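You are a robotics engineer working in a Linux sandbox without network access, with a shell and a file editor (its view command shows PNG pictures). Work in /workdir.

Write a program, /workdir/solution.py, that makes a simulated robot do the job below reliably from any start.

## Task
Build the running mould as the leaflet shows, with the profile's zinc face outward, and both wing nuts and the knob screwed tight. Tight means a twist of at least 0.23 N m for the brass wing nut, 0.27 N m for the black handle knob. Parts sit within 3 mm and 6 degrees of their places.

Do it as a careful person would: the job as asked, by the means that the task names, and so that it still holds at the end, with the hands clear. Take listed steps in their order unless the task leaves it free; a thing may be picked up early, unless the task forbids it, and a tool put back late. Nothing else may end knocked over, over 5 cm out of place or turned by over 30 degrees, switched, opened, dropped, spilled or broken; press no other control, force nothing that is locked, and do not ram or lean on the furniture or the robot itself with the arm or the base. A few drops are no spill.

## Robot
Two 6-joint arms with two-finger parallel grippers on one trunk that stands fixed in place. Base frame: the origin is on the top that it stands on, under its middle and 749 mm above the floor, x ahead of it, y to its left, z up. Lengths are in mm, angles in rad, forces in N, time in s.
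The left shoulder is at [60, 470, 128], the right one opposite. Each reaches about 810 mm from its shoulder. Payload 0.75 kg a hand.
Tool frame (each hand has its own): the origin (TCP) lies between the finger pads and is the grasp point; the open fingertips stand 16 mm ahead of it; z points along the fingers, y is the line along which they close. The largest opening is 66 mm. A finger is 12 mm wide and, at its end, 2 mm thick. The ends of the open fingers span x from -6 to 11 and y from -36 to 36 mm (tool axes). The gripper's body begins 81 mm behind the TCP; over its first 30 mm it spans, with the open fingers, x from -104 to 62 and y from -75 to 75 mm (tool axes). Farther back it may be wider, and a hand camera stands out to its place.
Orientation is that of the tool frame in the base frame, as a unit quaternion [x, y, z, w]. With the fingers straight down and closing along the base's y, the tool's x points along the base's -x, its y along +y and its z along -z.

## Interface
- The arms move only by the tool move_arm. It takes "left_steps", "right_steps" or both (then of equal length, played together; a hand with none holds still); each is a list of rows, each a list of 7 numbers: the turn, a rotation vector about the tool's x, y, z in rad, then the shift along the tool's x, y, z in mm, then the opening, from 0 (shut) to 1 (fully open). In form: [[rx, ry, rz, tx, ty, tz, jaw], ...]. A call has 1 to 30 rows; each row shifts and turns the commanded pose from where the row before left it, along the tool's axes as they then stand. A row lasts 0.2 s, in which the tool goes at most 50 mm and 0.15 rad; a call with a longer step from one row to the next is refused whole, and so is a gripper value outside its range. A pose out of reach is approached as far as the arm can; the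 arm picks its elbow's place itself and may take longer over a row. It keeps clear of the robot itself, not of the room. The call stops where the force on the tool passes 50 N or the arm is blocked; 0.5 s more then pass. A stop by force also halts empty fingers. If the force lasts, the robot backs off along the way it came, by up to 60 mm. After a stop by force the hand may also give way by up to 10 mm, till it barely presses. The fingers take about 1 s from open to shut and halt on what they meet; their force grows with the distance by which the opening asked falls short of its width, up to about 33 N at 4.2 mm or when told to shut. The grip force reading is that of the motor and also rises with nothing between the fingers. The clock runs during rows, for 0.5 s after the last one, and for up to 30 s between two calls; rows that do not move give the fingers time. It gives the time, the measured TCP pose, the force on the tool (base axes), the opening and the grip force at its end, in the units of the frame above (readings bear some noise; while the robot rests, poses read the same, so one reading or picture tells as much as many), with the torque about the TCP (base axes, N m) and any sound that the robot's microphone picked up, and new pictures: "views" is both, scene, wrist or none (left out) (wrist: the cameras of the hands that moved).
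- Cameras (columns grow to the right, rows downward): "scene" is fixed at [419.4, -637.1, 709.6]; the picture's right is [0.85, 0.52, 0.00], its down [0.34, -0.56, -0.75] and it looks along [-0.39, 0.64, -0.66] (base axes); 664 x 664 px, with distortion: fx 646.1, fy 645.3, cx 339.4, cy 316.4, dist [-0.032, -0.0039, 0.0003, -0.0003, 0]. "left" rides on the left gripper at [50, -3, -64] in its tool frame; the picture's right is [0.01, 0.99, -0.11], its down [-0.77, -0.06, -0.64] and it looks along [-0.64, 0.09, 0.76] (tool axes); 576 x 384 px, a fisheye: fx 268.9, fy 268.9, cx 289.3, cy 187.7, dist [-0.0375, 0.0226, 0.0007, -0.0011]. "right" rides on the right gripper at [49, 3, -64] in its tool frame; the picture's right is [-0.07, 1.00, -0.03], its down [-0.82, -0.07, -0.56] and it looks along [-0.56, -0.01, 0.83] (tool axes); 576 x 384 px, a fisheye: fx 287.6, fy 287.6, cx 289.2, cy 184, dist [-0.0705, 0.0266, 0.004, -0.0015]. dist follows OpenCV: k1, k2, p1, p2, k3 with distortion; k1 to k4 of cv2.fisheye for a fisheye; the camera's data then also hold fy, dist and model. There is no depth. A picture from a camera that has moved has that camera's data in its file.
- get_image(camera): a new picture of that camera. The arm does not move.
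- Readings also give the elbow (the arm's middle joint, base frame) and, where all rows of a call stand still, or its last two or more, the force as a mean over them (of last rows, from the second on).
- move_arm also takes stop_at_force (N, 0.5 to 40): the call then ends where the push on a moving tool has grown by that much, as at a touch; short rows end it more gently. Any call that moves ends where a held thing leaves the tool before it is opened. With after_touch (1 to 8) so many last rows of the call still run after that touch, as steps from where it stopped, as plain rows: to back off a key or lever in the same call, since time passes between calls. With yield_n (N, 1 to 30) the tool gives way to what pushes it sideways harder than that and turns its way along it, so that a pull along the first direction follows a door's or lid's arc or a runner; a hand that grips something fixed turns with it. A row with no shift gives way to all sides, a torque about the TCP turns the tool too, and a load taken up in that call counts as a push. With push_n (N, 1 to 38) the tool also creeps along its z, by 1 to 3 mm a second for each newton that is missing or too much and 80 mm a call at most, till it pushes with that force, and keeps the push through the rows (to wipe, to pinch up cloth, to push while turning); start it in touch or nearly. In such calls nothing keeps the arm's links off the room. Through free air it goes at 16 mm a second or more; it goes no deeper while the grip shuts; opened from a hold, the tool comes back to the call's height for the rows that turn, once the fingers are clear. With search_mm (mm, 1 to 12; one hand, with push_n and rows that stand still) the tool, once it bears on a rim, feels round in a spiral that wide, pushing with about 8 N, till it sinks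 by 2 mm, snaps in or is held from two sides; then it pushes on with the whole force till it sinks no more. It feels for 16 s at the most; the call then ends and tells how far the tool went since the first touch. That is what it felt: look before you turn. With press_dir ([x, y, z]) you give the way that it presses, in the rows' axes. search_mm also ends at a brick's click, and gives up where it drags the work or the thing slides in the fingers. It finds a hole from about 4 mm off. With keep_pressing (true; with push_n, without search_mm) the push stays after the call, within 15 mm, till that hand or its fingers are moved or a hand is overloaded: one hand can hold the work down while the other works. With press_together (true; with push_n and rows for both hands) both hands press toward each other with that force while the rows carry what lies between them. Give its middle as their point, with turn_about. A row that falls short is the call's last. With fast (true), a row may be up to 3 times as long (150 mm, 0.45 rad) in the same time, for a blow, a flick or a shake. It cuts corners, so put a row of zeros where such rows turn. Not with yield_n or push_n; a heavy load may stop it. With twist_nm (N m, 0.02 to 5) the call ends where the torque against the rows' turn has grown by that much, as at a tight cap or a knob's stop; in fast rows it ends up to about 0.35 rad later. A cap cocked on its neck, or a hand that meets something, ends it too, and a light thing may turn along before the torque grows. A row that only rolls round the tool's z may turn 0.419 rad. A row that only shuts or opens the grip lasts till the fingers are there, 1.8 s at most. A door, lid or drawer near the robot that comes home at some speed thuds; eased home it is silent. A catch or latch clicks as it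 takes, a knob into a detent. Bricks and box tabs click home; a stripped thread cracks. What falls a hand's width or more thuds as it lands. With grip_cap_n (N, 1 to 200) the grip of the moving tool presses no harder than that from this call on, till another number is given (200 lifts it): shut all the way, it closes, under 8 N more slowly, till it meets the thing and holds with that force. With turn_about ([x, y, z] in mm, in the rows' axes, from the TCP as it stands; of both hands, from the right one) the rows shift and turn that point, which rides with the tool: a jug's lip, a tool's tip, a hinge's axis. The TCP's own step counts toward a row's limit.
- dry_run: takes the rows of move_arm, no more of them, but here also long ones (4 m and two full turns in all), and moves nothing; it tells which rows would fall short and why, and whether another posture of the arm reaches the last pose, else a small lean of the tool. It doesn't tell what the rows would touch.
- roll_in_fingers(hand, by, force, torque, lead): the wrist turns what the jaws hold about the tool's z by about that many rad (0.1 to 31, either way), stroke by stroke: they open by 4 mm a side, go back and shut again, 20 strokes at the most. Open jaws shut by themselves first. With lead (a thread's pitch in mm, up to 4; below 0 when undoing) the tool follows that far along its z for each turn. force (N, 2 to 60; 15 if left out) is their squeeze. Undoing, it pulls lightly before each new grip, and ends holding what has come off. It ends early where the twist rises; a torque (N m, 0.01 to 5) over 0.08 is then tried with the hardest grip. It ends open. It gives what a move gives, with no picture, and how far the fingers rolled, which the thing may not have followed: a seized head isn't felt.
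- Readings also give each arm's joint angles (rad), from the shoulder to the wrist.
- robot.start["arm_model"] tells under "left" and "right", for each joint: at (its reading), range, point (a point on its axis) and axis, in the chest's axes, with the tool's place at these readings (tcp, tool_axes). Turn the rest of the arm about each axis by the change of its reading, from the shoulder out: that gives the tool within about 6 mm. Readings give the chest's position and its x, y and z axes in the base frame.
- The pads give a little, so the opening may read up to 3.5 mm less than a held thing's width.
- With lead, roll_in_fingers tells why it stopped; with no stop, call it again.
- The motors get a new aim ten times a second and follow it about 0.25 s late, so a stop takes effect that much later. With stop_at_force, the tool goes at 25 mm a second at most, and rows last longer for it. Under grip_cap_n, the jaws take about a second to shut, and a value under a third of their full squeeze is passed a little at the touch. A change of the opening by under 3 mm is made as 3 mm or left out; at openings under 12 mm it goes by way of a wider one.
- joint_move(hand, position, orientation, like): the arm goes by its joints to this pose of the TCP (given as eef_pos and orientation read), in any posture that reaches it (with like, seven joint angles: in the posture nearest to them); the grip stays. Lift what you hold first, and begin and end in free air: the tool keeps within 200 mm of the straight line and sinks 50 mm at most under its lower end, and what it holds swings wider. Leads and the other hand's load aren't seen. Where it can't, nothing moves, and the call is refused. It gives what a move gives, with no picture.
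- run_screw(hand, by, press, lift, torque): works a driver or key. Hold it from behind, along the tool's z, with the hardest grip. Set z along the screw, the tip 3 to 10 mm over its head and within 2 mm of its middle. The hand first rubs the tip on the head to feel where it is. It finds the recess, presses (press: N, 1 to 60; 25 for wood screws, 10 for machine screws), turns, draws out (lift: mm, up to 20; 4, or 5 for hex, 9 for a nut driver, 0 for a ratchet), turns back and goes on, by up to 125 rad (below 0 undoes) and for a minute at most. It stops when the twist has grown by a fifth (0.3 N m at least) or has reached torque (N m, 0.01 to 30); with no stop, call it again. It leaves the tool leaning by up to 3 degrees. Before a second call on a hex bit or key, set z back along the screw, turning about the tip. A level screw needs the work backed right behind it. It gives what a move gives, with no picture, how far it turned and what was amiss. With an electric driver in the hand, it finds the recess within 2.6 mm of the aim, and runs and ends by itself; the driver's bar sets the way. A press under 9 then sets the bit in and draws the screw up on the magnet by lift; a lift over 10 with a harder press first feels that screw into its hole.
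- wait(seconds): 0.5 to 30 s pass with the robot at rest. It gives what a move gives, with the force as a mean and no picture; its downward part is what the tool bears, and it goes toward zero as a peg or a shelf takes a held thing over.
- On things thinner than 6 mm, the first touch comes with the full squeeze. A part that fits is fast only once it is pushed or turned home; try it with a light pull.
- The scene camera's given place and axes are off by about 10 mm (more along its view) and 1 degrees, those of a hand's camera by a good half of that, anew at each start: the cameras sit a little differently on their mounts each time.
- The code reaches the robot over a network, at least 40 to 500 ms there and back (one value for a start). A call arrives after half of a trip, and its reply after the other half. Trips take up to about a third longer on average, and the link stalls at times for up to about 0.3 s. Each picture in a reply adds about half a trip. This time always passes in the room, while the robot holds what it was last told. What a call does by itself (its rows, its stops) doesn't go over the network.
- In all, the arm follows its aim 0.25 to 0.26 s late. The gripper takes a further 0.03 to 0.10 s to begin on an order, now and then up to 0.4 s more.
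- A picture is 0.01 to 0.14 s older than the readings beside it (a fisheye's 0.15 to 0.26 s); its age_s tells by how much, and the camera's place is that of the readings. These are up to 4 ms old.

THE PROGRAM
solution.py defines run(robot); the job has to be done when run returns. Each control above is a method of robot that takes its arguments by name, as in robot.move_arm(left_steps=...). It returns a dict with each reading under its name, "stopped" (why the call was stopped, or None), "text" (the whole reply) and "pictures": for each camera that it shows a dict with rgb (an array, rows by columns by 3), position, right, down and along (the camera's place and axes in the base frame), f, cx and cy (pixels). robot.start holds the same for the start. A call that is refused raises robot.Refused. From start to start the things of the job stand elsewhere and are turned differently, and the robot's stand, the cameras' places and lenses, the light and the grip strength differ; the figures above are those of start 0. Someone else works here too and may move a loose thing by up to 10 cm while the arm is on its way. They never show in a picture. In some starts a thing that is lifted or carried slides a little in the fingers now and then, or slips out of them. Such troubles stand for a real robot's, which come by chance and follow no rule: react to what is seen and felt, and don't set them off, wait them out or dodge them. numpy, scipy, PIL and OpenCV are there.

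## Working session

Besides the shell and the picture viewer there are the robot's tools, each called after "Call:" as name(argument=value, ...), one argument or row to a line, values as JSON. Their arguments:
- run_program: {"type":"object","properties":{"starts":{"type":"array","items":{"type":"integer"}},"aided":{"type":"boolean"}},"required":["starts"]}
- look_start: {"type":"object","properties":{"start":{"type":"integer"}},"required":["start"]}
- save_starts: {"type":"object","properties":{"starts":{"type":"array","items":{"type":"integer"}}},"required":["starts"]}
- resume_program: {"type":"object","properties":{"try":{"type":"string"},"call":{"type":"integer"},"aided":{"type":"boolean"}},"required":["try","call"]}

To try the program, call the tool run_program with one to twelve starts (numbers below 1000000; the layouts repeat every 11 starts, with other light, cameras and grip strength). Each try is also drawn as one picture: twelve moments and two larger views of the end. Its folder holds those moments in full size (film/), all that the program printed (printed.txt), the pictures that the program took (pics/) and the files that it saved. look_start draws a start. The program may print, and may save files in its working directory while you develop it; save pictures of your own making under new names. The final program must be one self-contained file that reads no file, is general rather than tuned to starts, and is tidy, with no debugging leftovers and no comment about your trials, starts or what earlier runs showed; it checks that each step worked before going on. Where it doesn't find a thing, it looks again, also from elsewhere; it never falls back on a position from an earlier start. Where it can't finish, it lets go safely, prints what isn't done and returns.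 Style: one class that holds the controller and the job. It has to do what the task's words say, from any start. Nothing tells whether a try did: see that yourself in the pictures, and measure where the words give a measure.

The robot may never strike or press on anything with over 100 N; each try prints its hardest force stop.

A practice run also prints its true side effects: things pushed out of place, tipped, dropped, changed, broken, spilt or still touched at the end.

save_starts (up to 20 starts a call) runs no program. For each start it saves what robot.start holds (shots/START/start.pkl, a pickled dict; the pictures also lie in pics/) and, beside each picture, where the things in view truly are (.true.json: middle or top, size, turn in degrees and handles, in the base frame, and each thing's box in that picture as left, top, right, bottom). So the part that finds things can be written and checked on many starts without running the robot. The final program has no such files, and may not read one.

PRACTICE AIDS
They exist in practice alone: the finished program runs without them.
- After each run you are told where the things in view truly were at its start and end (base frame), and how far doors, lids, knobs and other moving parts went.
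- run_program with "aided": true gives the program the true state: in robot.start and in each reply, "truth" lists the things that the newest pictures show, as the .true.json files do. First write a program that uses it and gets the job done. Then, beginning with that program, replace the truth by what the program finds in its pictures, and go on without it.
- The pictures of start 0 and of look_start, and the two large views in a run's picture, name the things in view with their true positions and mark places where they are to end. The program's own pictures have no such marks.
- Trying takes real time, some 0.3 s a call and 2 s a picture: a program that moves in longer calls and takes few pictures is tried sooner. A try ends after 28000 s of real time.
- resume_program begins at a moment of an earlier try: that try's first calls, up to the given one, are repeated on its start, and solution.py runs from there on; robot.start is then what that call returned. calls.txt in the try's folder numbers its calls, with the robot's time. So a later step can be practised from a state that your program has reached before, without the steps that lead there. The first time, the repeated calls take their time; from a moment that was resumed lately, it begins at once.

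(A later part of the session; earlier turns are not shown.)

```bash
cd /workdir && cat src/00_head.py src/01_geom.py src/02_shapes.py
```

```text
"""Builds the plasterer's running mould.

The hand cameras first calibrate both arms on the grain of the bench. Every part is then found
and followed by fitting the edges of its shape to the pictures, on the bench and in the fingers.
Lengths are in mm, angles in rad, and poses are 4 x 4 matrices in the base frame.
"""
from contextlib import suppress
from itertools import islice, product
from types import SimpleNamespace as Record

import cv2
import numpy as np
from numpy.linalg import inv, norm
from scipy.spatial import ConvexHull
from scipy.spatial.distance import cdist
from scipy.spatial.transform import Rotation

RANDOM = np.random.default_rng(0)

# ---------------------------------------------------------------- poses


def rot(axis, angle):
    """Rotation matrix about axis 0, 1 or 2."""
    c, s = np.cos(angle), np.sin(angle)
    i, j = (axis + 1) % 3, (axis + 2) % 3
    R = np.eye(3)
    R[i, i], R[i, j], R[j, i], R[j, j] = c, -s, s, c
    return R


def rigid(R, p):
    T = np.eye(4)
    T[:3, :3], T[:3, 3] = R, p
    return T


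def at(x=0.0, y=0.0, z=0.0, yaw=0.0):
    return rigid(rot(2, yaw), (x, y, z))


def carry(T, points):
    return np.asarray(points, float) @ T[:3, :3].T + T[:3, 3]


def nudge(T, step):
    """T shifted by step[:3] and turned about its own origin by step[3:]."""
    return rigid(Rotation.from_rotvec(step[3:]).as_matrix() @ T[:3, :3], T[:3, 3] + step[:3])


def differ(A, B):
    """The step that nudges B to A."""
    return np.r_[A[:3, 3] - B[:3, 3], Rotation.from_matrix(A[:3, :3] @ B[:3, :3].T).as_rotvec()]


def first(pair):
    return pair[0]


def unit(v):
    return v / (norm(v, axis=-1, keepdims=True) + 1e-12)


def yaw_of(T):
    return np.arctan2(T[1, 0], T[0, 0])


def wrap(angle):
    return (angle + np.pi) % (2 * np.pi) - np.pi


# ---------------------------------------------------------------- cameras


def project(lens, points):
    """Pixels, in a hand's fisheye, of points that are given in its frame."""
    x, y, z = points[..., 0], points[..., 1], points[..., 2]
    k = [float(c) for c in lens["dist"]]
    r = np.hypot(x, y) + 1e-6
    t = np.arctan2(r, z)
    s = t * t
    gain = np.where(t < 1.35, t * (1 + s * (k[0] + s * (k[1] + s * (k[2] + s * k[3])))), 9) / r
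    return np.stack([lens["cx"] + lens["f"] * gain * x, lens["cy"] + lens["fy"] * gain * y], -1)


def pixels_of(view, points):
    return project(view.lens, (points - view.T[:3, 3].astype(points.dtype)) @ view.T[:3, :3].astype(points.dtype))


def camera_pose(lens):
    u, _, v = np.linalg.svd(np.array([lens["right"], lens["down"], lens["along"]]).T)
    return rigid(u @ v, lens["position"])


def sample(image, pixels):
    """Bilinear samples at a two-dimensional array of pixels; zero outside the picture."""
    return cv2.remap(image, pixels.astype(np.float32), None, cv2.INTER_LINEAR)


def blur(image, sigma):
    return cv2.GaussianBlur(image, (0, 0), sigma)


def level_grid(low, high, z, step):
    """Points of a level rectangle; x runs along the columns."""
    x, y = np.meshgrid(np.arange(low[0], high[0], step), np.arange(low[1], high[1], step))
    return np.dstack([x, y, np.full(x.shape, z)]).astype(np.float32)


# ---------------------------------------------------------------- an arm, in its shoulder's frame

UPPER_ARM, FOREARM, HAND = np.array([59.55, 0.0, 300.0]), 300.0, 199.75
REACH = 600.0                                            # from the shoulder to the wrist
LOW = np.array([-3.0, -1.75, 0.4, -2.2, 0.3, -3.0])
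HIGH = np.array([3.0, 1.18, 3.0, 2.2, 2.15, 3.0])
SAG = np.array([0, 2.2, 3.0, 12.0, 12.0, 0]) / 1000      # rad per N m
SLACK = np.array([16, 45, 0, 20, 0, 20]) / 1000          # a turn that gets a joint past its friction
ROLL, STROKE = np.eye(6)[5], np.pi + 0.3                 # the last joint, and the turn it makes to drive a nut
PITCH = np.array([0, 1, 1, 0, 1, 0])                     # the joints that turn as the hand rises or sinks
PARKED = np.array([0, -0.4, 1.6, 0, 1.8, 0])
OPEN, MARGIN = 66.0, 18.0                                # the jaws' widest opening; room to keep on the way
SIDE_GAP = 6.0                                           # room between a part and each finger that passes it
DOWN = rot(1, np.pi)
TIPS, PADS = 15.5, at(3.5, 0, 8)                         # the fingertips and the pads' middle, in the tool's frame


def skeleton(q):
    """Tool pose, a point on each joint's axis, and the axes, at the joint angles q."""
    waist = rot(2, q[0])
    elbow = waist @ rot(1, q[1]) @ UPPER_ARM
    fore = waist @ rot(1, q[1] + q[2]) @ rot(2, q[3])
    wrist = elbow + FOREARM * fore[:, 2]
    tool = fore @ rot(1, q[4]) @ rot(2, q[5])
    points = np.array([0 * elbow, 0 * elbow, elbow, wrist, wrist, wrist])
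    axes = np.array([waist[:, 2], waist[:, 1], waist[:, 1], fore[:, 2], fore[:, 1], tool[:, 2]])
    return rigid(tool, wrist + HAND * tool[:, 2]), points, axes


def forward(q):
    return skeleton(q)[0]


def inverse(T):
    """Elbow-up joint angles of a tool pose; the arm is stretched toward one out of reach."""
    wrist = T[:3, 3] - HAND * T[:3, 2]
    upper, crook = norm(UPPER_ARM), np.arctan2(UPPER_ARM[0], UPPER_ARM[2])
    bend = np.arccos(np.clip((wrist @ wrist - upper**2 - FOREARM**2) / (2 * upper * FOREARM), -1, 1))
    waist = np.arctan2(wrist[1], wrist[0])
    lean = np.arctan2(norm(wrist[:2]), wrist[2])
    lean -= np.arctan2(FOREARM * np.sin(bend), upper + FOREARM * np.cos(bend))
    M = (rot(2, waist) @ rot(1, lean + bend)).T @ T[:3, :3]
    return np.array([waist, lean - crook, bend + crook, np.arctan2(M[1, 2], M[0, 2]),
                     np.arccos(np.clip(M[2, 2], -1, 1)), np.arctan2(M[2, 1], -M[2, 0])])


def stride(turns):
    """About how far the hand goes for these turns of the joints."""
    return norm(turns * (450, 450, 350, 200, 200, 130))


def weight_torque(q, load=0.0):
    """Torque (N m) on each joint from the arm's weight and a load (kg) in the fingers."""
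    T, points, axes = skeleton(q)
    masses = ((2, 0.8, 0.6 * points[2]), (3, 0.75, 0.45 * points[2] + 0.55 * points[3]),
              (6, 0.9, carry(T, (-10, 0, -120))), (6, load, T[:3, 3]))
    torque = np.zeros(6)
    for n, mass, centre in masses:
        lever = centre - points[:n]
        torque[:n] += 9.81e-3 * mass * (lever[:, 0] * axes[:n, 1] - lever[:, 1] * axes[:n, 0])
    return torque


# Balls (x, y, z, radius) that cover a shut finger and the rest of the hand, in the tool's frame, and the mast.
FINGER_BALLS = np.array([(0.5, 1.5, 13, 2.7), (6.5, 1.5, 13, 2.7), (0, 3, 5, 4), (8, 3, 5, 4), (0, 5, -7, 6),
                         (10, 5, -7, 6), (1, 8, -22, 9), (12, 8, -22, 9), (7, 14, -44, 21), (7, 18, -64, 26),
                         (0, 20, -100, 28)])
PALM_BALLS = np.array([(0, 50, -105, 28), (0, -50, -105, 28), (54, 0, -70, 20), (42, 0, -98, 22), (0, 0, -115, 38),
                       (-55, 0, -125, 25), (-88, 0, -112, 35), (0, 0, -160, 40), (0, 0, -200, 48)], float)
MAST_BALLS = np.array([(0, 0, z, 52) for z in (0, 25, 50)] + [(-0.28 * (z - 60), 0, z, 32) for z in range(90, 700, 30)])


def arm_balls(q, gap):
    """Balls that cover the hand and, as the last ten, the forearm and the upper arm."""
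    T, (_, _, elbow, wrist, _, _), _ = skeleton(q)
    finger = FINGER_BALLS + (0, gap / 2, 0, 0)
    hand = np.vstack([finger, finger * (1, -1, 1, 1), PALM_BALLS])
    hand[:, :3] = carry(T, hand[:, :3])
    share = np.arange(6)[:, None] / 6
    links = np.vstack([elbow + share * (wrist - elbow), (1 - share[1:5]) * elbow])
    return np.vstack([hand, np.hstack([links, np.full((10, 1), 44)])])


# ---------------------------------------------------------------- shapes


def box(xs, ys, zs):
    return np.array(list(product(xs, ys, zs)), float)


def prism(outline, half):
    """An outline in x and z, drawn out along y."""
    return np.array([(x, y, z) for x, z in outline for y in (-half, half)], float)


def turned(profile, x=0.0, y=0.0):
    """A profile of (radius, z), turned about an upright axis."""
    angles = np.arange(24) * np.pi / 12
    return np.array([(x + r * np.cos(a), y + r * np.sin(a), z) for r, z in profile for a in angles])


def stud(x, y, foot, top):
    return turned([(3, foot), (3, top - 1.5), (2, top)], x, y)


def shape(pieces, holes=(), spacing=3.0, crease=0.45):
    """A solid made of convex pieces, with sample points along its edges and its holes' rims.

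    An edge that bends by less than the crease shows only where it is the solid's outline."""
    hulls = [ConvexHull(piece) for piece in pieces]
    planes = [np.unique(hull.equations.round(4), axis=0) for hull in hulls]
    rows = []
    for hull in hulls:
        for face, k in product(range(len(hull.simplices)), range(3)):
            other = hull.neighbors[face, k]
            one, two = hull.equations[face, :3], hull.equations[other, :3]
            if face < other and one @ two < 0.9995:
                a, b = hull.points[np.delete(hull.simplices[face], k)]
                count = max(1, round(norm(b - a) / spacing))
                rows += [(a + (b - a) * (i + 0.5) / count, unit(b - a), one, two) for i in range(count)]
    rows = np.array(rows)
    rounded = (rows[:, 2] * rows[:, 3]).sum(1) > np.cos(crease)
    angles = (np.arange(24)[:, None, None] + 0.5) * np.pi / 12
    probes = rows[:, 0] + 0.2 * (np.cos(angles) * rows[:, 2] + np.sin(angles) * np.cross(rows[:, 1], rows[:, 2]))
    buried = np.any([(probes @ p[:, :3].T + p[:, 3] < 0).all(2) for p in planes], 0).sum(0)
    real = (buried < 24) & (rounded | (buried != 12))
    rows, rounded = list(rows[real]), list(rounded[real])
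    for centre, radius, normal in holes:
        side = np.roll(normal, 1)
        for a in angles.ravel():
            spoke = np.cos(a) * side + np.sin(a) * np.cross(normal, side)
            rows.append((centre + radius * spoke, np.cross(normal, spoke), normal, normal))
            rounded.append(False)
    rows, corners = np.array(rows, float), np.vstack(pieces)
    spots = rows[np.unique(rows[:, 0] // (4 * spacing), axis=0, return_index=True)[1], 0]
    return Record(pieces=pieces, planes=planes, points=rows[:, 0], tangents=rows[:, 1], normals=rows[:, 2:],
                  rounded=np.array(rounded), spots=spots, low=corners.min(0), high=corners.max(0),
                  boxes=np.array([(piece.min(0), piece.max(0)) for piece in pieces]))


def resized(solid, scale):
    lengths = {key: scale * getattr(solid, key) for key in ("points", "spots", "low", "high", "boxes")}
    return Record(**{**vars(solid), **lengths, "planes": [planes * (1, 1, 1, scale) for planes in solid.planes]})


def middle(thing):
    return carry(thing.pose, (thing.solid.low + thing.solid.high) / 2)


def among(thing, things):
    return any(thing is other for other in things)


def cloud(solid, pose):
    """Small balls along a solid's edges."""
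    return np.hstack([carry(pose, solid.spots), np.ones((len(solid.spots), 1))])


def apart(balls, others):
    return (cdist(balls[:, :3], others[:, :3]) - others[:, 3] - balls[:, 3:]).min()


def distance_to(thing, points):
    """Distance of each point from the boxes round a thing's pieces."""
    local = ((points - thing.pose[:3, 3]) @ thing.pose[:3, :3])[:, None]
    outside = np.maximum(thing.solid.boxes[:, 0] - local, local - thing.solid.boxes[:, 1])
    return (norm(outside.clip(0), axis=2) + outside.max(2).clip(None, 0)).min(1)


def blocked(solid, points, eye, margin):
    """Which lines of sight from the points to the eye pass through the solid (all in its frame)."""
    ray = eye - points + 1e-9
    a, b = (solid.low - margin - points) / ray, (solid.high + margin - points) / ray
    near = np.flatnonzero(np.minimum(a, b).max(1).clip(0) < np.maximum(a, b).min(1).clip(None, 1))
    hit = np.zeros(len(points), bool)
    for planes in solid.planes if len(near) else ():
        start = points[near] @ planes[:, :3].T + planes[:, 3] - margin
        rate = ray[near] @ planes[:, :3].T + 1e-12
        cross = -start / rate
        hit[near] |= np.where(rate < 0, cross, 0).max(1).clip(0) < np.where(rate > 0, cross, 1).min(1).clip(None, 1)
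    return hit


TOP, LAP, BRACE = 85.0, 45.0, 12.0    # top of slipper and stock, floor of their joint, a brace's thickness
STUD_X, STUD_Y, HOLES = 165.0, 88.0, 93.5
UP = np.array([0.0, 0.0, 1.0])


def slipper_shape():
    half = prism([(9.7, LAP), (110, LAP), (110, TOP - 6), (104, TOP), (11.8, TOP), (9.7, TOP - 4)], 20)[:, (1, 0, 2)]
    return shape([box((-20, 20), (-110, 110), (0, LAP)), half, half * (1, -1, 1),
                  box((-18, 18), (70.5, 104), (TOP, TOP + BRACE)),
                  stud(0, -STUD_Y, TOP, 108), stud(0, STUD_Y, TOP + BRACE, 120)])


def stock_shape():
    spans = [(-42, 0, -21, 0), (-21, LAP, 21, LAP), (21, 0, 48, 0), (48, 21, 131, 59), (131, 59, 149, 59),
             (149, 59, 174, 39), (174, 39, 188, 10), (188, 10, 196, 0.1), (196, 0, 226, 0)]
    board = [prism([(a, u), (b, v), (b, TOP), (a, TOP)], 9) for a, u, b, v in spans]
    lips = [np.vstack([box(xs, (-23, -15), (0, 75)), box(xs, (-23, -17.7), (80,))]) for xs in ((23.5, 42.5), (197, 216))]
    spacers = [box(xs, (-15, -9), (0, 80)) for xs in ((23.5, 32), (207.5, 216))]
    return shape(board + lips + spacers + [stud(STUD_X, 0, TOP, 121)], [((0, 0, TOP), 4, UP)])


def plate_shape():
    spans = [(-85.5, 0, -75, 0), (-75, 12, -20, 19), (-20, 19, -3, 25), (-3, 25, 11.5, 42), (11.5, 50, 26, 50),
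             (26, 42, 44, 37), (44, 37, 59, 23), (59, 23, 70, 4), (70, 0, 85.5, 0)]
    sheet = [prism([(a, u), (b, v), (b, 80), (a, 80)], 2.5) for a, u, b, v in spans]
    return shape(sheet + [box((-68, -36), (-2.5, 2.5), (80, 107))],
                 [((-52, 2.5 * side, 97.5), 3.5, np.array([0.0, side, 0.0])) for side in (-1, 1)])


def nut_shape():
    wing = prism([(4.5, 0.5), (8, 0.5), (15.8, 9), (15.8, 19), (11, 19), (4.5, 9)], 2)
    return shape([turned([(8, 0), (8, 9)]), wing, wing * (-1, 1, 1)], [((0, 0, 9), 2.8, UP)], 1.2)


def knob_shape():
    neck, ball = [(11.8, 0), (11.8, 16), (11, 22)], [(11, 22), (17, 31), (19, 42), (15, 51), (4, 55)]
    return shape([turned(neck), turned(ball)], spacing=2.0, crease=1.0)


def finger_shape(side):
    blade = [(x, y, 15.5) for x in (-2, 9) for y in (0, 2.5)]
    blade += [(-10.5, 6, -42), (25.5, 6, -42), (-10.5, 21, -42), (23, 21, -42)]
    knuckle = blade[4:] + [(-13, 9.4, -75), (31, 7.3, -55), (-13, 32, -75), (24, 32, -46), (27, 32, -62), (-13, 32, -46)]
    return shape([np.array(piece, float) * (1, side, 1) for piece in (blade, knuckle)])


SHAPES = {
    "slipper": slipper_shape(),
    "stock": stock_shape(),
    "plate": plate_shape(),
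    "pin": shape([turned([(2.2, 0), (3.85, 4), (3.85, 58)]), turned([(8.85, 58), (8.85, 73.7)])], spacing=2.0),
    "brace": shape([box((-107.5, 107.5), (-13, 13), (0, BRACE))], [((x, 0, BRACE), 3.75, UP) for x in (-HOLES, HOLES)]),
    "nut": nut_shape(),
    "knob": knob_shape(),
    "block": shape([box((-115, 115), (-22, 22), (0, 24))]),
}
ARM_BASE = shape([box((-100, 100), (-45, 45), (-128, -120)), box((-72, 72), (-72, 72), (-128, -120)),
                  box((-58, 58), (-58, 58), (-128, 35)), box((-182, 0), (-42, 42), (-128, -50))], spacing=50)
LEAFLET, LEAFLET_LEAN = shape([box((-230, 230), (0, 80), (0, 325))], spacing=50), rigid(rot(0, -0.6), (0, 0, 0))
FINGERS = {side: finger_shape(side) for side in (-1, 1)}
```

```bash
cd /workdir && cat src/03_edges.py src/04_calib.py src/05_job.py
```

```text
# ---------------------------------------------------------------- edges in pictures


def fingers(tool, gap):
    return [Record(solid=solid, pose=tool @ at(y=side * gap / 2)) for side, solid in FINGERS.items()]


def open_field(lens, mount, gap):
    """Mask of the pixels that show neither the dark rim of the lens nor the hand's own fingers."""
    mask = np.ones(lens["rgb"].shape[:2], np.uint8)
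    rows, columns = np.indices(mask.shape)
    radius = np.hypot(columns - lens["cx"], rows - lens["cy"]).astype(int)
    lit = np.bincount(radius.ravel(), blur(lens["rgb"], 1).max(2).ravel() > 16) / np.bincount(radius.ravel()).clip(1)
    mask[radius > np.flatnonzero(lit > 0.3).max(initial=0) - 4] = 0
    mix = np.linspace(0, 1, 9)[:, None, None, None]
    for finger in fingers(inv(mount), gap):
        for piece in finger.solid.pieces:
            points = carry(finger.pose, (mix * piece[:, None] + (1 - mix) * piece).reshape(-1, 3))
            points = points[points[:, 2] > 0.25 * norm(points, axis=1)]
            cv2.fillConvexPoly(mask, cv2.convexHull(project(lens, points).round().astype(np.int32)), 0)
    return cv2.erode(mask, np.ones((7, 7)), borderValue=0)


def slopes(image):
    return [cv2.Scharr(image, -1, 1 - k, k) / 32 for k in (0, 1)]


def doubled(x, y):
    """A direction with its angle doubled, so that opposite directions count alike."""
    return np.stack([x * x - y * y, 2 * x * y], -1)


def tone(view):
    return blur(view.lens["rgb"].astype(np.float32), 0.8)


def prepare(view):
    """Adds to a view its colour slopes, the slope that mere grain gives, and a map of the edges' directions."""
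    view.mask = open_field(view.lens, view.arm.mount, view.gap)
    gain = 10000 * cv2.dilate(view.mask, np.ones((3, 3))).astype(np.float32) / (blur(tone(view).mean(2), 8) + 20)
    slope = np.array(slopes(tone(view))) * gain[..., None]
    energy = (slope**2).sum((0, 3))
    view.slope, view.grain = slope.astype(np.int16), 1.5 * np.median(energy[view.mask > 0])**0.5 + 40
    view.edges = doubled(*slope).sum(2) / (blur(energy, 1.5) + view.grain**2)[..., None]


def outline(view, part, screens):
    """The part's edge points that a view shows past the screens: places, pixels and normals in the picture."""
    solid, eye = part.solid, view.T[:3, 3]
    facing = (solid.normals * (carry(inv(part.pose), eye) - solid.points)[:, None]).sum(2) > 0
    index = np.flatnonzero(np.where(solid.rounded, facing[:, 0] != facing[:, 1], facing.any(1)))
    points = carry(part.pose, solid.points[index])
    pixels = pixels_of(view, points)
    along = pixels_of(view, points + 0.1 * solid.tangents[index] @ part.pose[:3, :3].T) - pixels
    depth = norm(points - eye, axis=1)
    length = 10 * norm(along, axis=1) * depth / view.lens["f"]
    seen = (sample(view.mask, pixels[None])[0] > 0) & (length > 0.25)
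    ahead = unit(points[seen] - eye) @ (view.balls[:, :3] - eye).T
    inside = norm(view.balls[:, :3] - eye, axis=1)**2 - ahead**2 < view.balls[:, 3]**2
    seen[seen] = ~(inside & (ahead > 0) & (ahead < depth[seen, None])).any(1)
    for screen in [part] + [thing for thing in screens + view.screens if thing is not part]:
        back = inv(screen.pose)
        seen[seen] = ~blocked(screen.solid, carry(back, points[seen]), carry(back, eye), -0.05 if screen is part else 0.3)
        if not seen.any():
            break
    points, pixels, across = points[seen], pixels[seen], unit(along[seen])[:, ::-1] * (1, -1)
    rates = np.stack([10 * ((pixels_of(view, points + 0.1 * axis) - pixels) * across).sum(1) for axis in np.eye(3)], 1)
    return Record(view=view, index=index[seen], points=points, pixels=pixels, across=across, rates=rates,
                  length=length[seen].clip(0, 1))


def outlines(views, parts, screens):
    found = [outline(view, part, screens) for view in views for part in parts]
    return [edges for edges in found if len(edges.points) > 2]


def nearest_edges(edges, reach):
    """Offset (pixels) of the likeliest edge within reach of each point, and how distinct it is (0 to 1)."""
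    view, across = edges.view, edges.across
    if view.slope is None:
        return np.zeros(len(across)), np.full(len(across), 0.7)
    offsets = np.arange(-np.ceil(reach) - 0.5, np.ceil(reach) + 0.6, 0.5)
    spots = edges.pixels[:, None] + offsets[:, None] * across[:, None]
    along = (across[:, ::-1] * (1, -1))[:, None]
    profile = norm(sum(sample(view.slope[k], spots + shift * along) * across[:, k, None, None]
                       for shift in (-1.5, 0, 1.5) for k in (0, 1)), axis=2) / 3
    left, top, right = profile[:, :-2], profile[:, 1:-1], profile[:, 2:]
    distinct = top**2 / (top**2 + view.grain**2) * ((top > left) & (top >= right))
    best = (distinct * top**0.3 * np.exp(-(offsets[1:-1] / reach)**2)).argmax(1)
    left, top, right, distinct = (a[np.arange(len(best)), best] for a in (left, top, right, distinct))
    peak = 0.25 * (right - left) / np.maximum(2 * top - left - right, 1e-9)
    return offsets[best + 1] + peak.clip(-0.25, 0.25), distinct


def body_rates(edges, pivot):
    """Pixels by which each edge point moves along its normal as its part shifts and turns in a frame."""
    rates = edges.rates @ pivot[:3, :3]
    return np.hstack([rates, np.cross(carry(inv(pivot), edges.points), rates)])


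def moved(pivot, step):
    return pivot @ nudge(np.eye(4), step) @ inv(pivot)


def mounted(part, seat, play=1.0):
    """A part of the mould, as a body to fit within its play about a seat."""
    pivot = at(*seat[:3, 3], yaw_of(part.pose))
    return Record(parts=[part], pivot=pivot, step=differ(inv(pivot) @ part.pose, at()), loose=np.full(6, 0.7),
                  spread=play * np.array([0.6, 0.6, 0.4, 0.004, 0.004, 0.1 if part.name == "nut" else 0.007]))


def agreement(found, pivot, moves, smear):
    """For each move of the outlines: how well the edges agree that fix them along the pivot's x, y and z (to 1)."""
    total, weight = np.zeros((len(moves), 3)), np.full(3, 1e-9)
    for edges in found:
        points = edges.points.astype(np.float32) @ moves[:, :3, :3].transpose(0, 2, 1) + moves[:, None, :3, 3]
        field = blur(edges.view.edges, smear) if smear else edges.view.edges
        response = (sample(field, pixels_of(edges.view, points)) * doubled(*edges.across.T)).sum(2)
        share = (edges.rates @ pivot[:3, :3])**2 * edges.length[:, None]
        total, weight = total + response @ share, weight + share.sum(0)
    return total / weight


def support(views, parts, screens):
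    """How well the pictures bear out the parts' poses: about 0 if they aren't there, and up to 1 if they are."""
    found = outlines(views, parts, screens)
    agree = agreement(found, parts[0].pose, np.eye(4, dtype=np.float32)[None], 0)[0]
    return (agree.min() + agree.mean()) / 2 * min(1, sum(len(edges.points) for edges in found) / 25)


def hunt(views, body, screens, smears=(3, 1.5, 1)):
    """Moves a body, within its spread, to where a random search finds its edges best borne out."""
    found = outlines(views, body.parts, screens)
    best, scatter = np.zeros(6), np.diag(body.spread)
    for smear in smears:
        steps = np.vstack([best, best + RANDOM.normal(size=(200, 6)) @ scatter])
        moves = np.array([moved(body.pivot, step) for step in steps], np.float32)
        merit = agreement(found, body.pivot, moves, smear).mean(1) - 0.002 * ((steps / body.spread)**2).sum(1)
        elite = steps[np.argsort(-merit)[:12]]
        best, scatter = elite[0], 0.6 * np.linalg.cholesky(np.cov(elite.T) + 0.02 * scatter.T @ scatter).T
    body.step = best
    for part in body.parts:
        part.pose = moved(body.pivot, best) @ part.pose


def fit(views, bodies, screens, reaches=(4, 3, 2, 2), resize=False):
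    """Fits the bodies' edges to the views. Returns the covariance of their steps, and the factor on their size."""
    spread = np.r_[np.ravel([body.spread for body in bodies]), np.ravel([view.doubt for view in views]),
                   0.03 if resize else 1e-9]
    total = np.r_[np.ravel([body.step for body in bodies]), np.zeros(6 * len(views) + 1)]
    views = [Record(**vars(view), slots=6 * (len(bodies) + k) + np.arange(6)) for k, view in enumerate(views)]
    for reach in reaches:
        system = np.column_stack([np.diag(spread**-2), -total * spread**-2])
        for b, body in enumerate(bodies):
            for edges in outlines(views, body.parts, screens):
                miss, distinct = nearest_edges(edges, reach)
                weight = np.sqrt(distinct * edges.length / (1 + (3 * miss / reach)**2)) / 1.2
                rates = np.column_stack([body_rates(edges, body.pivot), -body_rates(edges, edges.view.T),
                                         (edges.rates * (edges.points - body.parts[0].pose[:3, 3])).sum(1)])
                add_rows(system, np.r_[6 * b:6 * b + 6, edges.view.slots, len(total) - 1], rates * weight[:, None], miss * weight)
        step = np.linalg.solve(system[:, :-1], system[:, -1])
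        total += step
        for view in views:
            view.T = moved(view.T, step[view.slots]) @ view.T
        for b, body in enumerate(bodies):
            body.step = total[6 * b:6 * b + 6]
            for part in body.parts:
                part.pose = moved(body.pivot, step[6 * b:6 * b + 6]) @ part.pose
                part.solid = resized(part.solid, 1 + step[-1]) if resize else part.solid
    return inv(system[:, :-1])[:6 * len(bodies), :6 * len(bodies)], 1 + total[-1]


def edge_plan(views, grid):
    """The directions of the edges that the views agree on at a level grid's height."""
    total, weight = np.zeros(grid.shape[:2] + (2,), np.float32), np.full(grid.shape[:2], 0.2, np.float32)
    for view in views:
        pixels = pixels_of(view, grid)
        drop = np.float32(max(view.T[2, 3] - grid[0, 0, 2], 1))
        share = sample(view.mask, pixels) * (drop / norm(grid - view.T[:3, 3].astype(np.float32), axis=2))**4
        direction = unit(doubled(*slopes(sample(tone(view), pixels))).sum(2))
        total += direction * (share * sample(norm(view.edges, axis=2), pixels))[..., None]
        weight += share
    return total / weight[..., None]


def correlate(plan, template):
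    return cv2.filter2D(plan, -1, template, borderType=cv2.BORDER_CONSTANT)


def sightings(views, solid, height, foot, low, high, turns):
    """The likeliest upright poses of a solid in a rectangle of the bench, by its level edges at one height."""
    step = 1.5
    grid = level_grid(low, high, foot + height, step)
    plan = blur(edge_plan(views, grid), 0.8)
    rim = (np.abs(solid.points[:, 2] - height) < 0.7) & (np.abs(solid.tangents[:, 2]) < 0.1)
    centre = at(*(solid.points[rim, :2].min(0) + solid.points[rim, :2].max(0)) / 2)
    half = int(norm(solid.points[rim, :2] - centre[:2, 3], axis=1).max() / step) + 2
    best, best_yaw = np.full(grid.shape[:2], -1.0), np.zeros(grid.shape[:2])
    for yaw in np.arange(90 if half > 20 else 1) * np.pi / 90:
        x, y, _ = (carry(at(yaw=yaw) @ inv(centre), solid.points[rim]) / step).round().astype(int).T + half
        template = np.zeros((2 * half + 1, 2 * half + 1, 2), np.float32)
        np.add.at(template, (y, x), -doubled(*(rot(2, yaw) @ solid.tangents[rim].T)[:2]))
        score = sum(correlate(plan[..., k], template[..., k]) for k in (0, 1))
        best, best_yaw = np.maximum(best, score), np.where(score > best, yaw, best_yaw)
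    for _ in range(30):
        cell = np.unravel_index(best.argmax(), best.shape)
        yield [at(*grid[cell][:2], foot, best_yaw[cell] + turn) @ inv(centre) for turn in turns]
        best[norm(grid - grid[cell], axis=2) < 20] = -1


def leaflet_foot(views, bench):
    """Pose of the leaflet's lower edge: a strip of paper that is paler than the bench before and beside it."""
    grid = level_grid((-520, -640), (680, 640), bench, 5)
    total, weight = np.zeros(grid.shape[:2], np.float32), np.full(grid.shape[:2], 0.5, np.float32)
    for name in {view.arm.name for view in views}:
        own = [(view, pixels_of(view, grid)) for view in views if view.arm.name == name]
        seen = np.array([sample(view.mask, pixels) > 0 for view, pixels in own])
        blue = np.log([sample(cv2.dilate(tone(view)[..., 2], np.ones((3, 3))), pixels) + 5 for view, pixels in own])
        total += ((blue - np.median(blue[seen & (norm(grid - (130, 0, 0), axis=2) < 200)])).clip(0) * seen).sum(0)
        weight += seen.sum(0)
    best, spread = [], level_grid((-280, -280), (281, 281), 0, 5)
    for yaw in np.radians(np.arange(0, 360, 2)):
        x, y, _ = np.moveaxis(carry(at(yaw=-yaw), spread), 2, 0)
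        strip = (0 < y) & (y < 70)
        paper, before, beside = (correlate(total / weight, (area / area.sum()).astype(np.float32)) for area in (
            strip & (abs(x) < 205), (-40 < y) & (y < 0) & (abs(x) < 205), strip & (abs(abs(x) - 245) < 25)))
        away = grid - (130, 0, 0)
        facing = (unit(away) @ rot(2, yaw)[:, 1] > 0.5) & (norm(away, axis=2) < 520)
        score = (2 * paper - before - beside) * facing
        best.append((score.max(), *grid.reshape(-1, 3)[score.argmax()], yaw))
    return at(*max(best)[1:])


# ---------------------------------------------------------------- calibration on the bench's grain

# Postures of the right arm, mirrored for the left, that show its half of the bench and exercise every joint.
SURVEY = np.array([(0.99, 0.02, 1.54, -0.16, 1.74, -2.26), (1.11, -0.23, 1.88, -0.43, 1.78, -0.58),
                   (2.3, 0.05, 1.7, -0.95, 1.82, -0.89), (2.37, -0.16, 1.99, -0.44, 2.04, -1.14),
                   (2.39, -0.69, 2.19, -0.33, 1.19, 2.31), (1.44, -0.16, 1.78, 0.42, 2.0, 1.25),
                   (1.31, 0.45, 0.89, 0.56, 1.89, 1.82), (1.12, -0.04, 1.7, 0.59, 1.42, 2.57),
                   (0.83, -0.7, 2.2, 0.85, 1.47, 2.2), (0.93, -0.58, 1.92, 0.28, 1.49, 0.51)])
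# Spread of an arm's errors: joint zeros, give under weight, the camera's seat, the shoulder's seat.
ERROR_SPREAD = np.array([[0.015] * 3 + [0.04] * 3, [0.002] * 6, [5] * 3 + [0.006] * 3, [3] * 3 + [0.005, 0.005, 1e-6]])


def grain_marks(view):
    """Distinct marks in a view of the bench: where they seem to lie, their looks, and the rays to them."""
    corner = view.T[:2, 3] - 420
    grid = level_grid(corner, corner + 840, 0, 1)
    pixels = pixels_of(view, grid)
    grain = sample(blur(np.log(view.lens["rgb"].mean(2, dtype=np.float32) + 8), 0.7), pixels)
    grain -= blur(grain, 10)
    usable = cv2.erode(sample(view.mask, pixels) * (np.abs(grain) < 0.4), np.ones((13, 13)))
    usable[view.T[2, 3] < 0.4 * norm(grid - view.T[:3, 3], axis=2)] = 0
    picture = np.clip(128 + 500 * grain, 0, 255).astype(np.uint8)
    marks, looks = cv2.SIFT_create(contrastThreshold=0.02).detectAndCompute(picture, usable)
    best = sorted((i for i, mark in enumerate(marks) if mark.size < 14), key=lambda i: -marks[i].response)[:700]
    places = np.array([(*(marks[i].pt + corner - 0.25), 0) for i in best]).reshape(-1, 3)
    return Record(places=places, looks=looks[best] if best else None, rays=unit(carry(inv(view.T), places)),
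                  angles=np.radians([marks[i].angle for i in best]))


def shared_marks(a, b):
    """The rays of two views to the marks that both show, or None."""
    if min(len(a.places), len(b.places)) < 10:
        return None
    pairs = [(x.queryIdx, x.trainIdx) for x, y in cv2.BFMatcher().knnMatch(a.looks, b.looks, 2)
             if x.distance < 0.8 * y.distance]
    i, j = np.array(pairs, int).reshape(-1, 2).T
    likely = (norm(a.places[i] - b.places[j], axis=1) < 110) & (np.abs(wrap(a.angles[i] - b.angles[j])) < 0.4)
    i, j = i[likely], j[likely]
    if len(i) < 8:
        return None
    agree = cv2.findHomography(a.places[i, :2], b.places[j, :2], cv2.RANSAC, 2)[1].ravel() > 0
    return (a.rays[i[agree][:80]], b.rays[j[agree][:80]]) if agree.sum() >= 8 else None


def landing(view, rays, bench):
    """Where rays meet the bench, how that changes with the camera's pose, and a pixel's size there."""
    rays = rays @ view.T[:3, :3].T
    length = (bench - view.T[2, 3]) / rays[:, 2]
    lever = rays * length[:, None]
    shift = np.dstack([np.tile(np.eye(2), (len(rays), 1, 1)), -rays[:, :2] / rays[:, 2:]])
    size = length / view.lens["f"] / np.abs(rays[:, 2])**0.5
    return view.T[:2, 3] + lever[:, :2], np.dstack([shift, np.cross(lever[:, None], shift)]), size


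def joint_readings(arm, lens):
    return inverse(inv(arm.shoulder) @ camera_pose(lens) @ inv(arm.bracket))


def true_joints(errors, q, load=0.0):
    return q + errors[0] + errors[1] * weight_torque(q, load)


def true_camera(arm, errors, q):
    """The camera's pose at the joint readings q, and how it changes with each of the arm's errors."""
    base = nudge(arm.shoulder, errors[3])
    tool, points, axes = skeleton(true_joints(errors, q))
    camera = tool @ nudge(arm.bracket, errors[2])
    joints = np.hstack([np.cross(axes, camera[:3, 3] - points), axes]).T
    shoulder = np.eye(6)
    shoulder[:3, 3:] = np.cross(np.eye(3), camera[:3, 3]).T
    return base @ camera, np.hstack([joints, joints * weight_torque(q), np.kron(np.eye(2), tool[:3, :3]), shoulder])


def add_rows(system, columns, rates, misses):
    """Adds weighted rows, rates @ step = misses, to the normal equations in system."""
    system[np.ix_(columns, np.r_[columns, -1])] += rates.T @ np.column_stack([rates, misses])


def adjust(arms, views):
    """Finds the arms' errors and the views' poses; returns the bench's height and the marks that lie on it."""
    grain = [grain_marks(view) for view in views]
    links = [(i, j, rays) for i in range(len(views)) for j in range(i) if (rays := shared_marks(grain[i], grain[j]))]
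    count, bench = 6 * len(views) + 24 * len(arms) + 1, 0.0
    slots = {arm.name: 6 * len(views) + 24 * k + np.arange(24) for k, arm in enumerate(arms)}
    for doubt in (60, 30, 15, 8, 4, 2, 1, 0.6, 0.5, 0.5, 0.5):
        system, marks = np.zeros((count, count + 1)), [np.zeros((0, 2))]
        for i, j, rays in links:
            (p, one, a), (q, two, b) = landing(views[i], rays[0], bench), landing(views[j], rays[1], bench)
            size = np.hypot(a, b)
            one[:, :, 2] -= (p - q) * ((a / size)**2 / (views[i].T[2, 3] - bench))[:, None]
            two[:, :, 2] += (p - q) * ((b / size)**2 / (views[j].T[2, 3] - bench))[:, None]
            off = norm(p - q, axis=1) / size
            weight = 1 / (1 + (off / (2 * doubt))**2) / max(0.35, doubt / 2) / size
            rates = np.dstack([one, -two, (two - one)[:, :, 2]]) * weight[:, None, None]
            add_rows(system, np.r_[6 * i:6 * i + 6, 6 * j:6 * j + 6, count - 1], rates.reshape(-1, 13),
                     ((q - p) * weight[:, None]).ravel())
            if np.median(off) < 1:
                marks.append(p[off < 1])
        for k, view in enumerate(views):
            camera, rates = true_camera(view.arm, view.arm.errors, joint_readings(view.arm, view.lens))
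            trust = 1 / np.repeat([0.35, 0.001], 3)
            trust /= np.sqrt(1 + (norm(differ(camera, view.T) * trust) / (7 * doubt))**4)
            add_rows(system, np.r_[6 * k:6 * k + 6, slots[view.arm.name]],
                     np.hstack([np.eye(6), -rates]) * trust[:, None], differ(camera, view.T) * trust)
        for arm in arms:
            add_rows(system, slots[arm.name], np.diag(1 / ERROR_SPREAD.ravel()), -(arm.errors / ERROR_SPREAD).ravel())
        add_rows(system, [count - 1], np.array([[0.1]]), [-0.1 * bench])
        step = np.linalg.solve(system[:, :-1], system[:, -1])
        bench += step[-1]
        for k, view in enumerate(views):
            view.T = nudge(view.T, step[6 * k:6 * k + 6])
        for arm in arms:
            arm.errors = arm.errors + step[slots[arm.name]].reshape(4, 6)
            arm.mount, arm.base = nudge(arm.bracket, arm.errors[2]), nudge(arm.shoulder, arm.errors[3])
    return bench, np.vstack(marks)


# ---------------------------------------------------------------- the job

HALF_TURNS, ANY_TURN = np.arange(2) * np.pi, np.arange(12) * np.pi / 6
AWAY = at(z=-1000)
TILTS = np.radians([0, 10, -10, 20, -20, 30, -30])


def kind(rim, least, foot=0, guesses=(0,), width=0, mass=0, holds=(), spins=HALF_TURNS, tilts=TILTS, alike=(0,), beyond=0,
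         keys=((0, 0, 0),), fork=0):
    """How a kind of part is found and held.

    rim: height of the edges it is sought by; least: the support that shows it; foot: height at which it stands;
    guesses: turns that its rim doesn't tell apart; holds: where it is pinched, with the hand at one of the spins
    and tilts, and the fingertips so far beyond; alike: turns that leave it as it was; keys: the points that have to
    meet their places in the mould; fork: how much wider than the part the jaws are that spin it."""
    return Record(**locals())


KINDS = {
    "brace": kind(BRACE, 0.55, width=26, mass=0.04, holds=[(x, 0, 1.5) for x in (0, 20, -20, 40, -40, 62, -62)], alike=HALF_TURNS,
                  keys=[(-HOLES, 0, 0), (HOLES, 0, 0)]),
    "slipper": kind(TOP, 0.45, guesses=HALF_TURNS, width=40, mass=0.4, holds=[(0, 0, 34)],
                    spins=HALF_TURNS + np.pi / 2, tilts=(0,)),
    "stock": kind(TOP, 0.45, guesses=HALF_TURNS, width=18, mass=0.15, holds=[(x, 0, 52) for x in (90, 78, 102)],
                  keys=[(0, 0, 0), (0, 0, LAP)]),
    "block": kind(24, 0.45),
    "pin": kind(73.7, 0.5, foot=4, width=17.7, mass=0.01, holds=[(0, 0, 60)], spins=ANY_TURN, alike=ANY_TURN),
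    "plate": kind(80, 0.35, foot=4, width=5, mass=0.06, holds=[(-7, 0, 63)], keys=[(-82, 0, 0), (82, 0, 0)]),
    "knob": kind(42, 0.45, width=38, mass=0.04, holds=[(0, 0, 42)], spins=ANY_TURN, alike=ANY_TURN, beyond=13, fork=-5.5),
    "nut": kind(9, 0.3, guesses=ANY_TURN[:6], width=16, mass=0.02, holds=[(0, 0, 1)], alike=ANY_TURN, fork=2.5),
}
KIT = ("brace", "brace", "slipper", "stock", "block", "pin", "plate", "knob", "nut", "nut")
BRACE_BACK = kind(BRACE, 0.55, width=54, holds=[(x, 0, BRACE) for x in (0, 25, -25, 48, -48, 68, -68)],
                  spins=HALF_TURNS + np.pi / 2)


def new_part(name, scale, pose=at()):
    return Record(name=name, kind=KINDS[name], solid=resized(SHAPES[name], scale), pose=pose)


def place(parts, poses):
    for part, pose in zip(parts, poses):
        part.pose = pose


def price(plan):
    return plan.cost if plan else np.inf


def cheapest(plans):
    return min(plans, key=price, default=None)


def brace_seat(side, z):
    return at(STUD_X / 2, side * STUD_Y / 2, z, np.arctan2(-side * STUD_Y, STUD_X))


def stage(name, kind, seat, hosts, entries, aside=0.0, release=0.0, twist=0.0):
    """One of the leaflet's steps after the slipper.

    seat: the part's pose in the mould; hosts: what carries its two ends (0 the slipper, 1 the stock); entries: the
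    heights over the seat at which it enters something; aside: how far toward a chamfer it is aimed; release: the
    height from which it slides home by itself; twist: how tight it is screwed, in N m."""
    return Record(**locals())


STEPS = [stage("stock", "stock", at(), (0, 0), (TOP, TOP - LAP)),
         stage("pin", "pin", at(z=TOP - 58), (1, 1), (58,)),
         stage("profile plate", "plate", at(119.7, -12, 4), (1, 1), (81,), aside=-1, release=20),
         stage("low brace", "brace", brace_seat(-1, TOP), (0, 1), (36, 23)),
         stage("high brace", "brace", brace_seat(1, TOP + BRACE), (0, 1), (24,)),
         stage("low wing nut", "nut", at(0, -STUD_Y, TOP + BRACE), (0, 0), (11,), twist=0.23),
         stage("high wing nut", "nut", at(0, STUD_Y, TOP + 2 * BRACE), (0, 0), (11,), twist=0.23),
         stage("knob", "knob", at(STUD_X, 0, TOP + 2 * BRACE), (1, 1), (12,), twist=0.27)]
```

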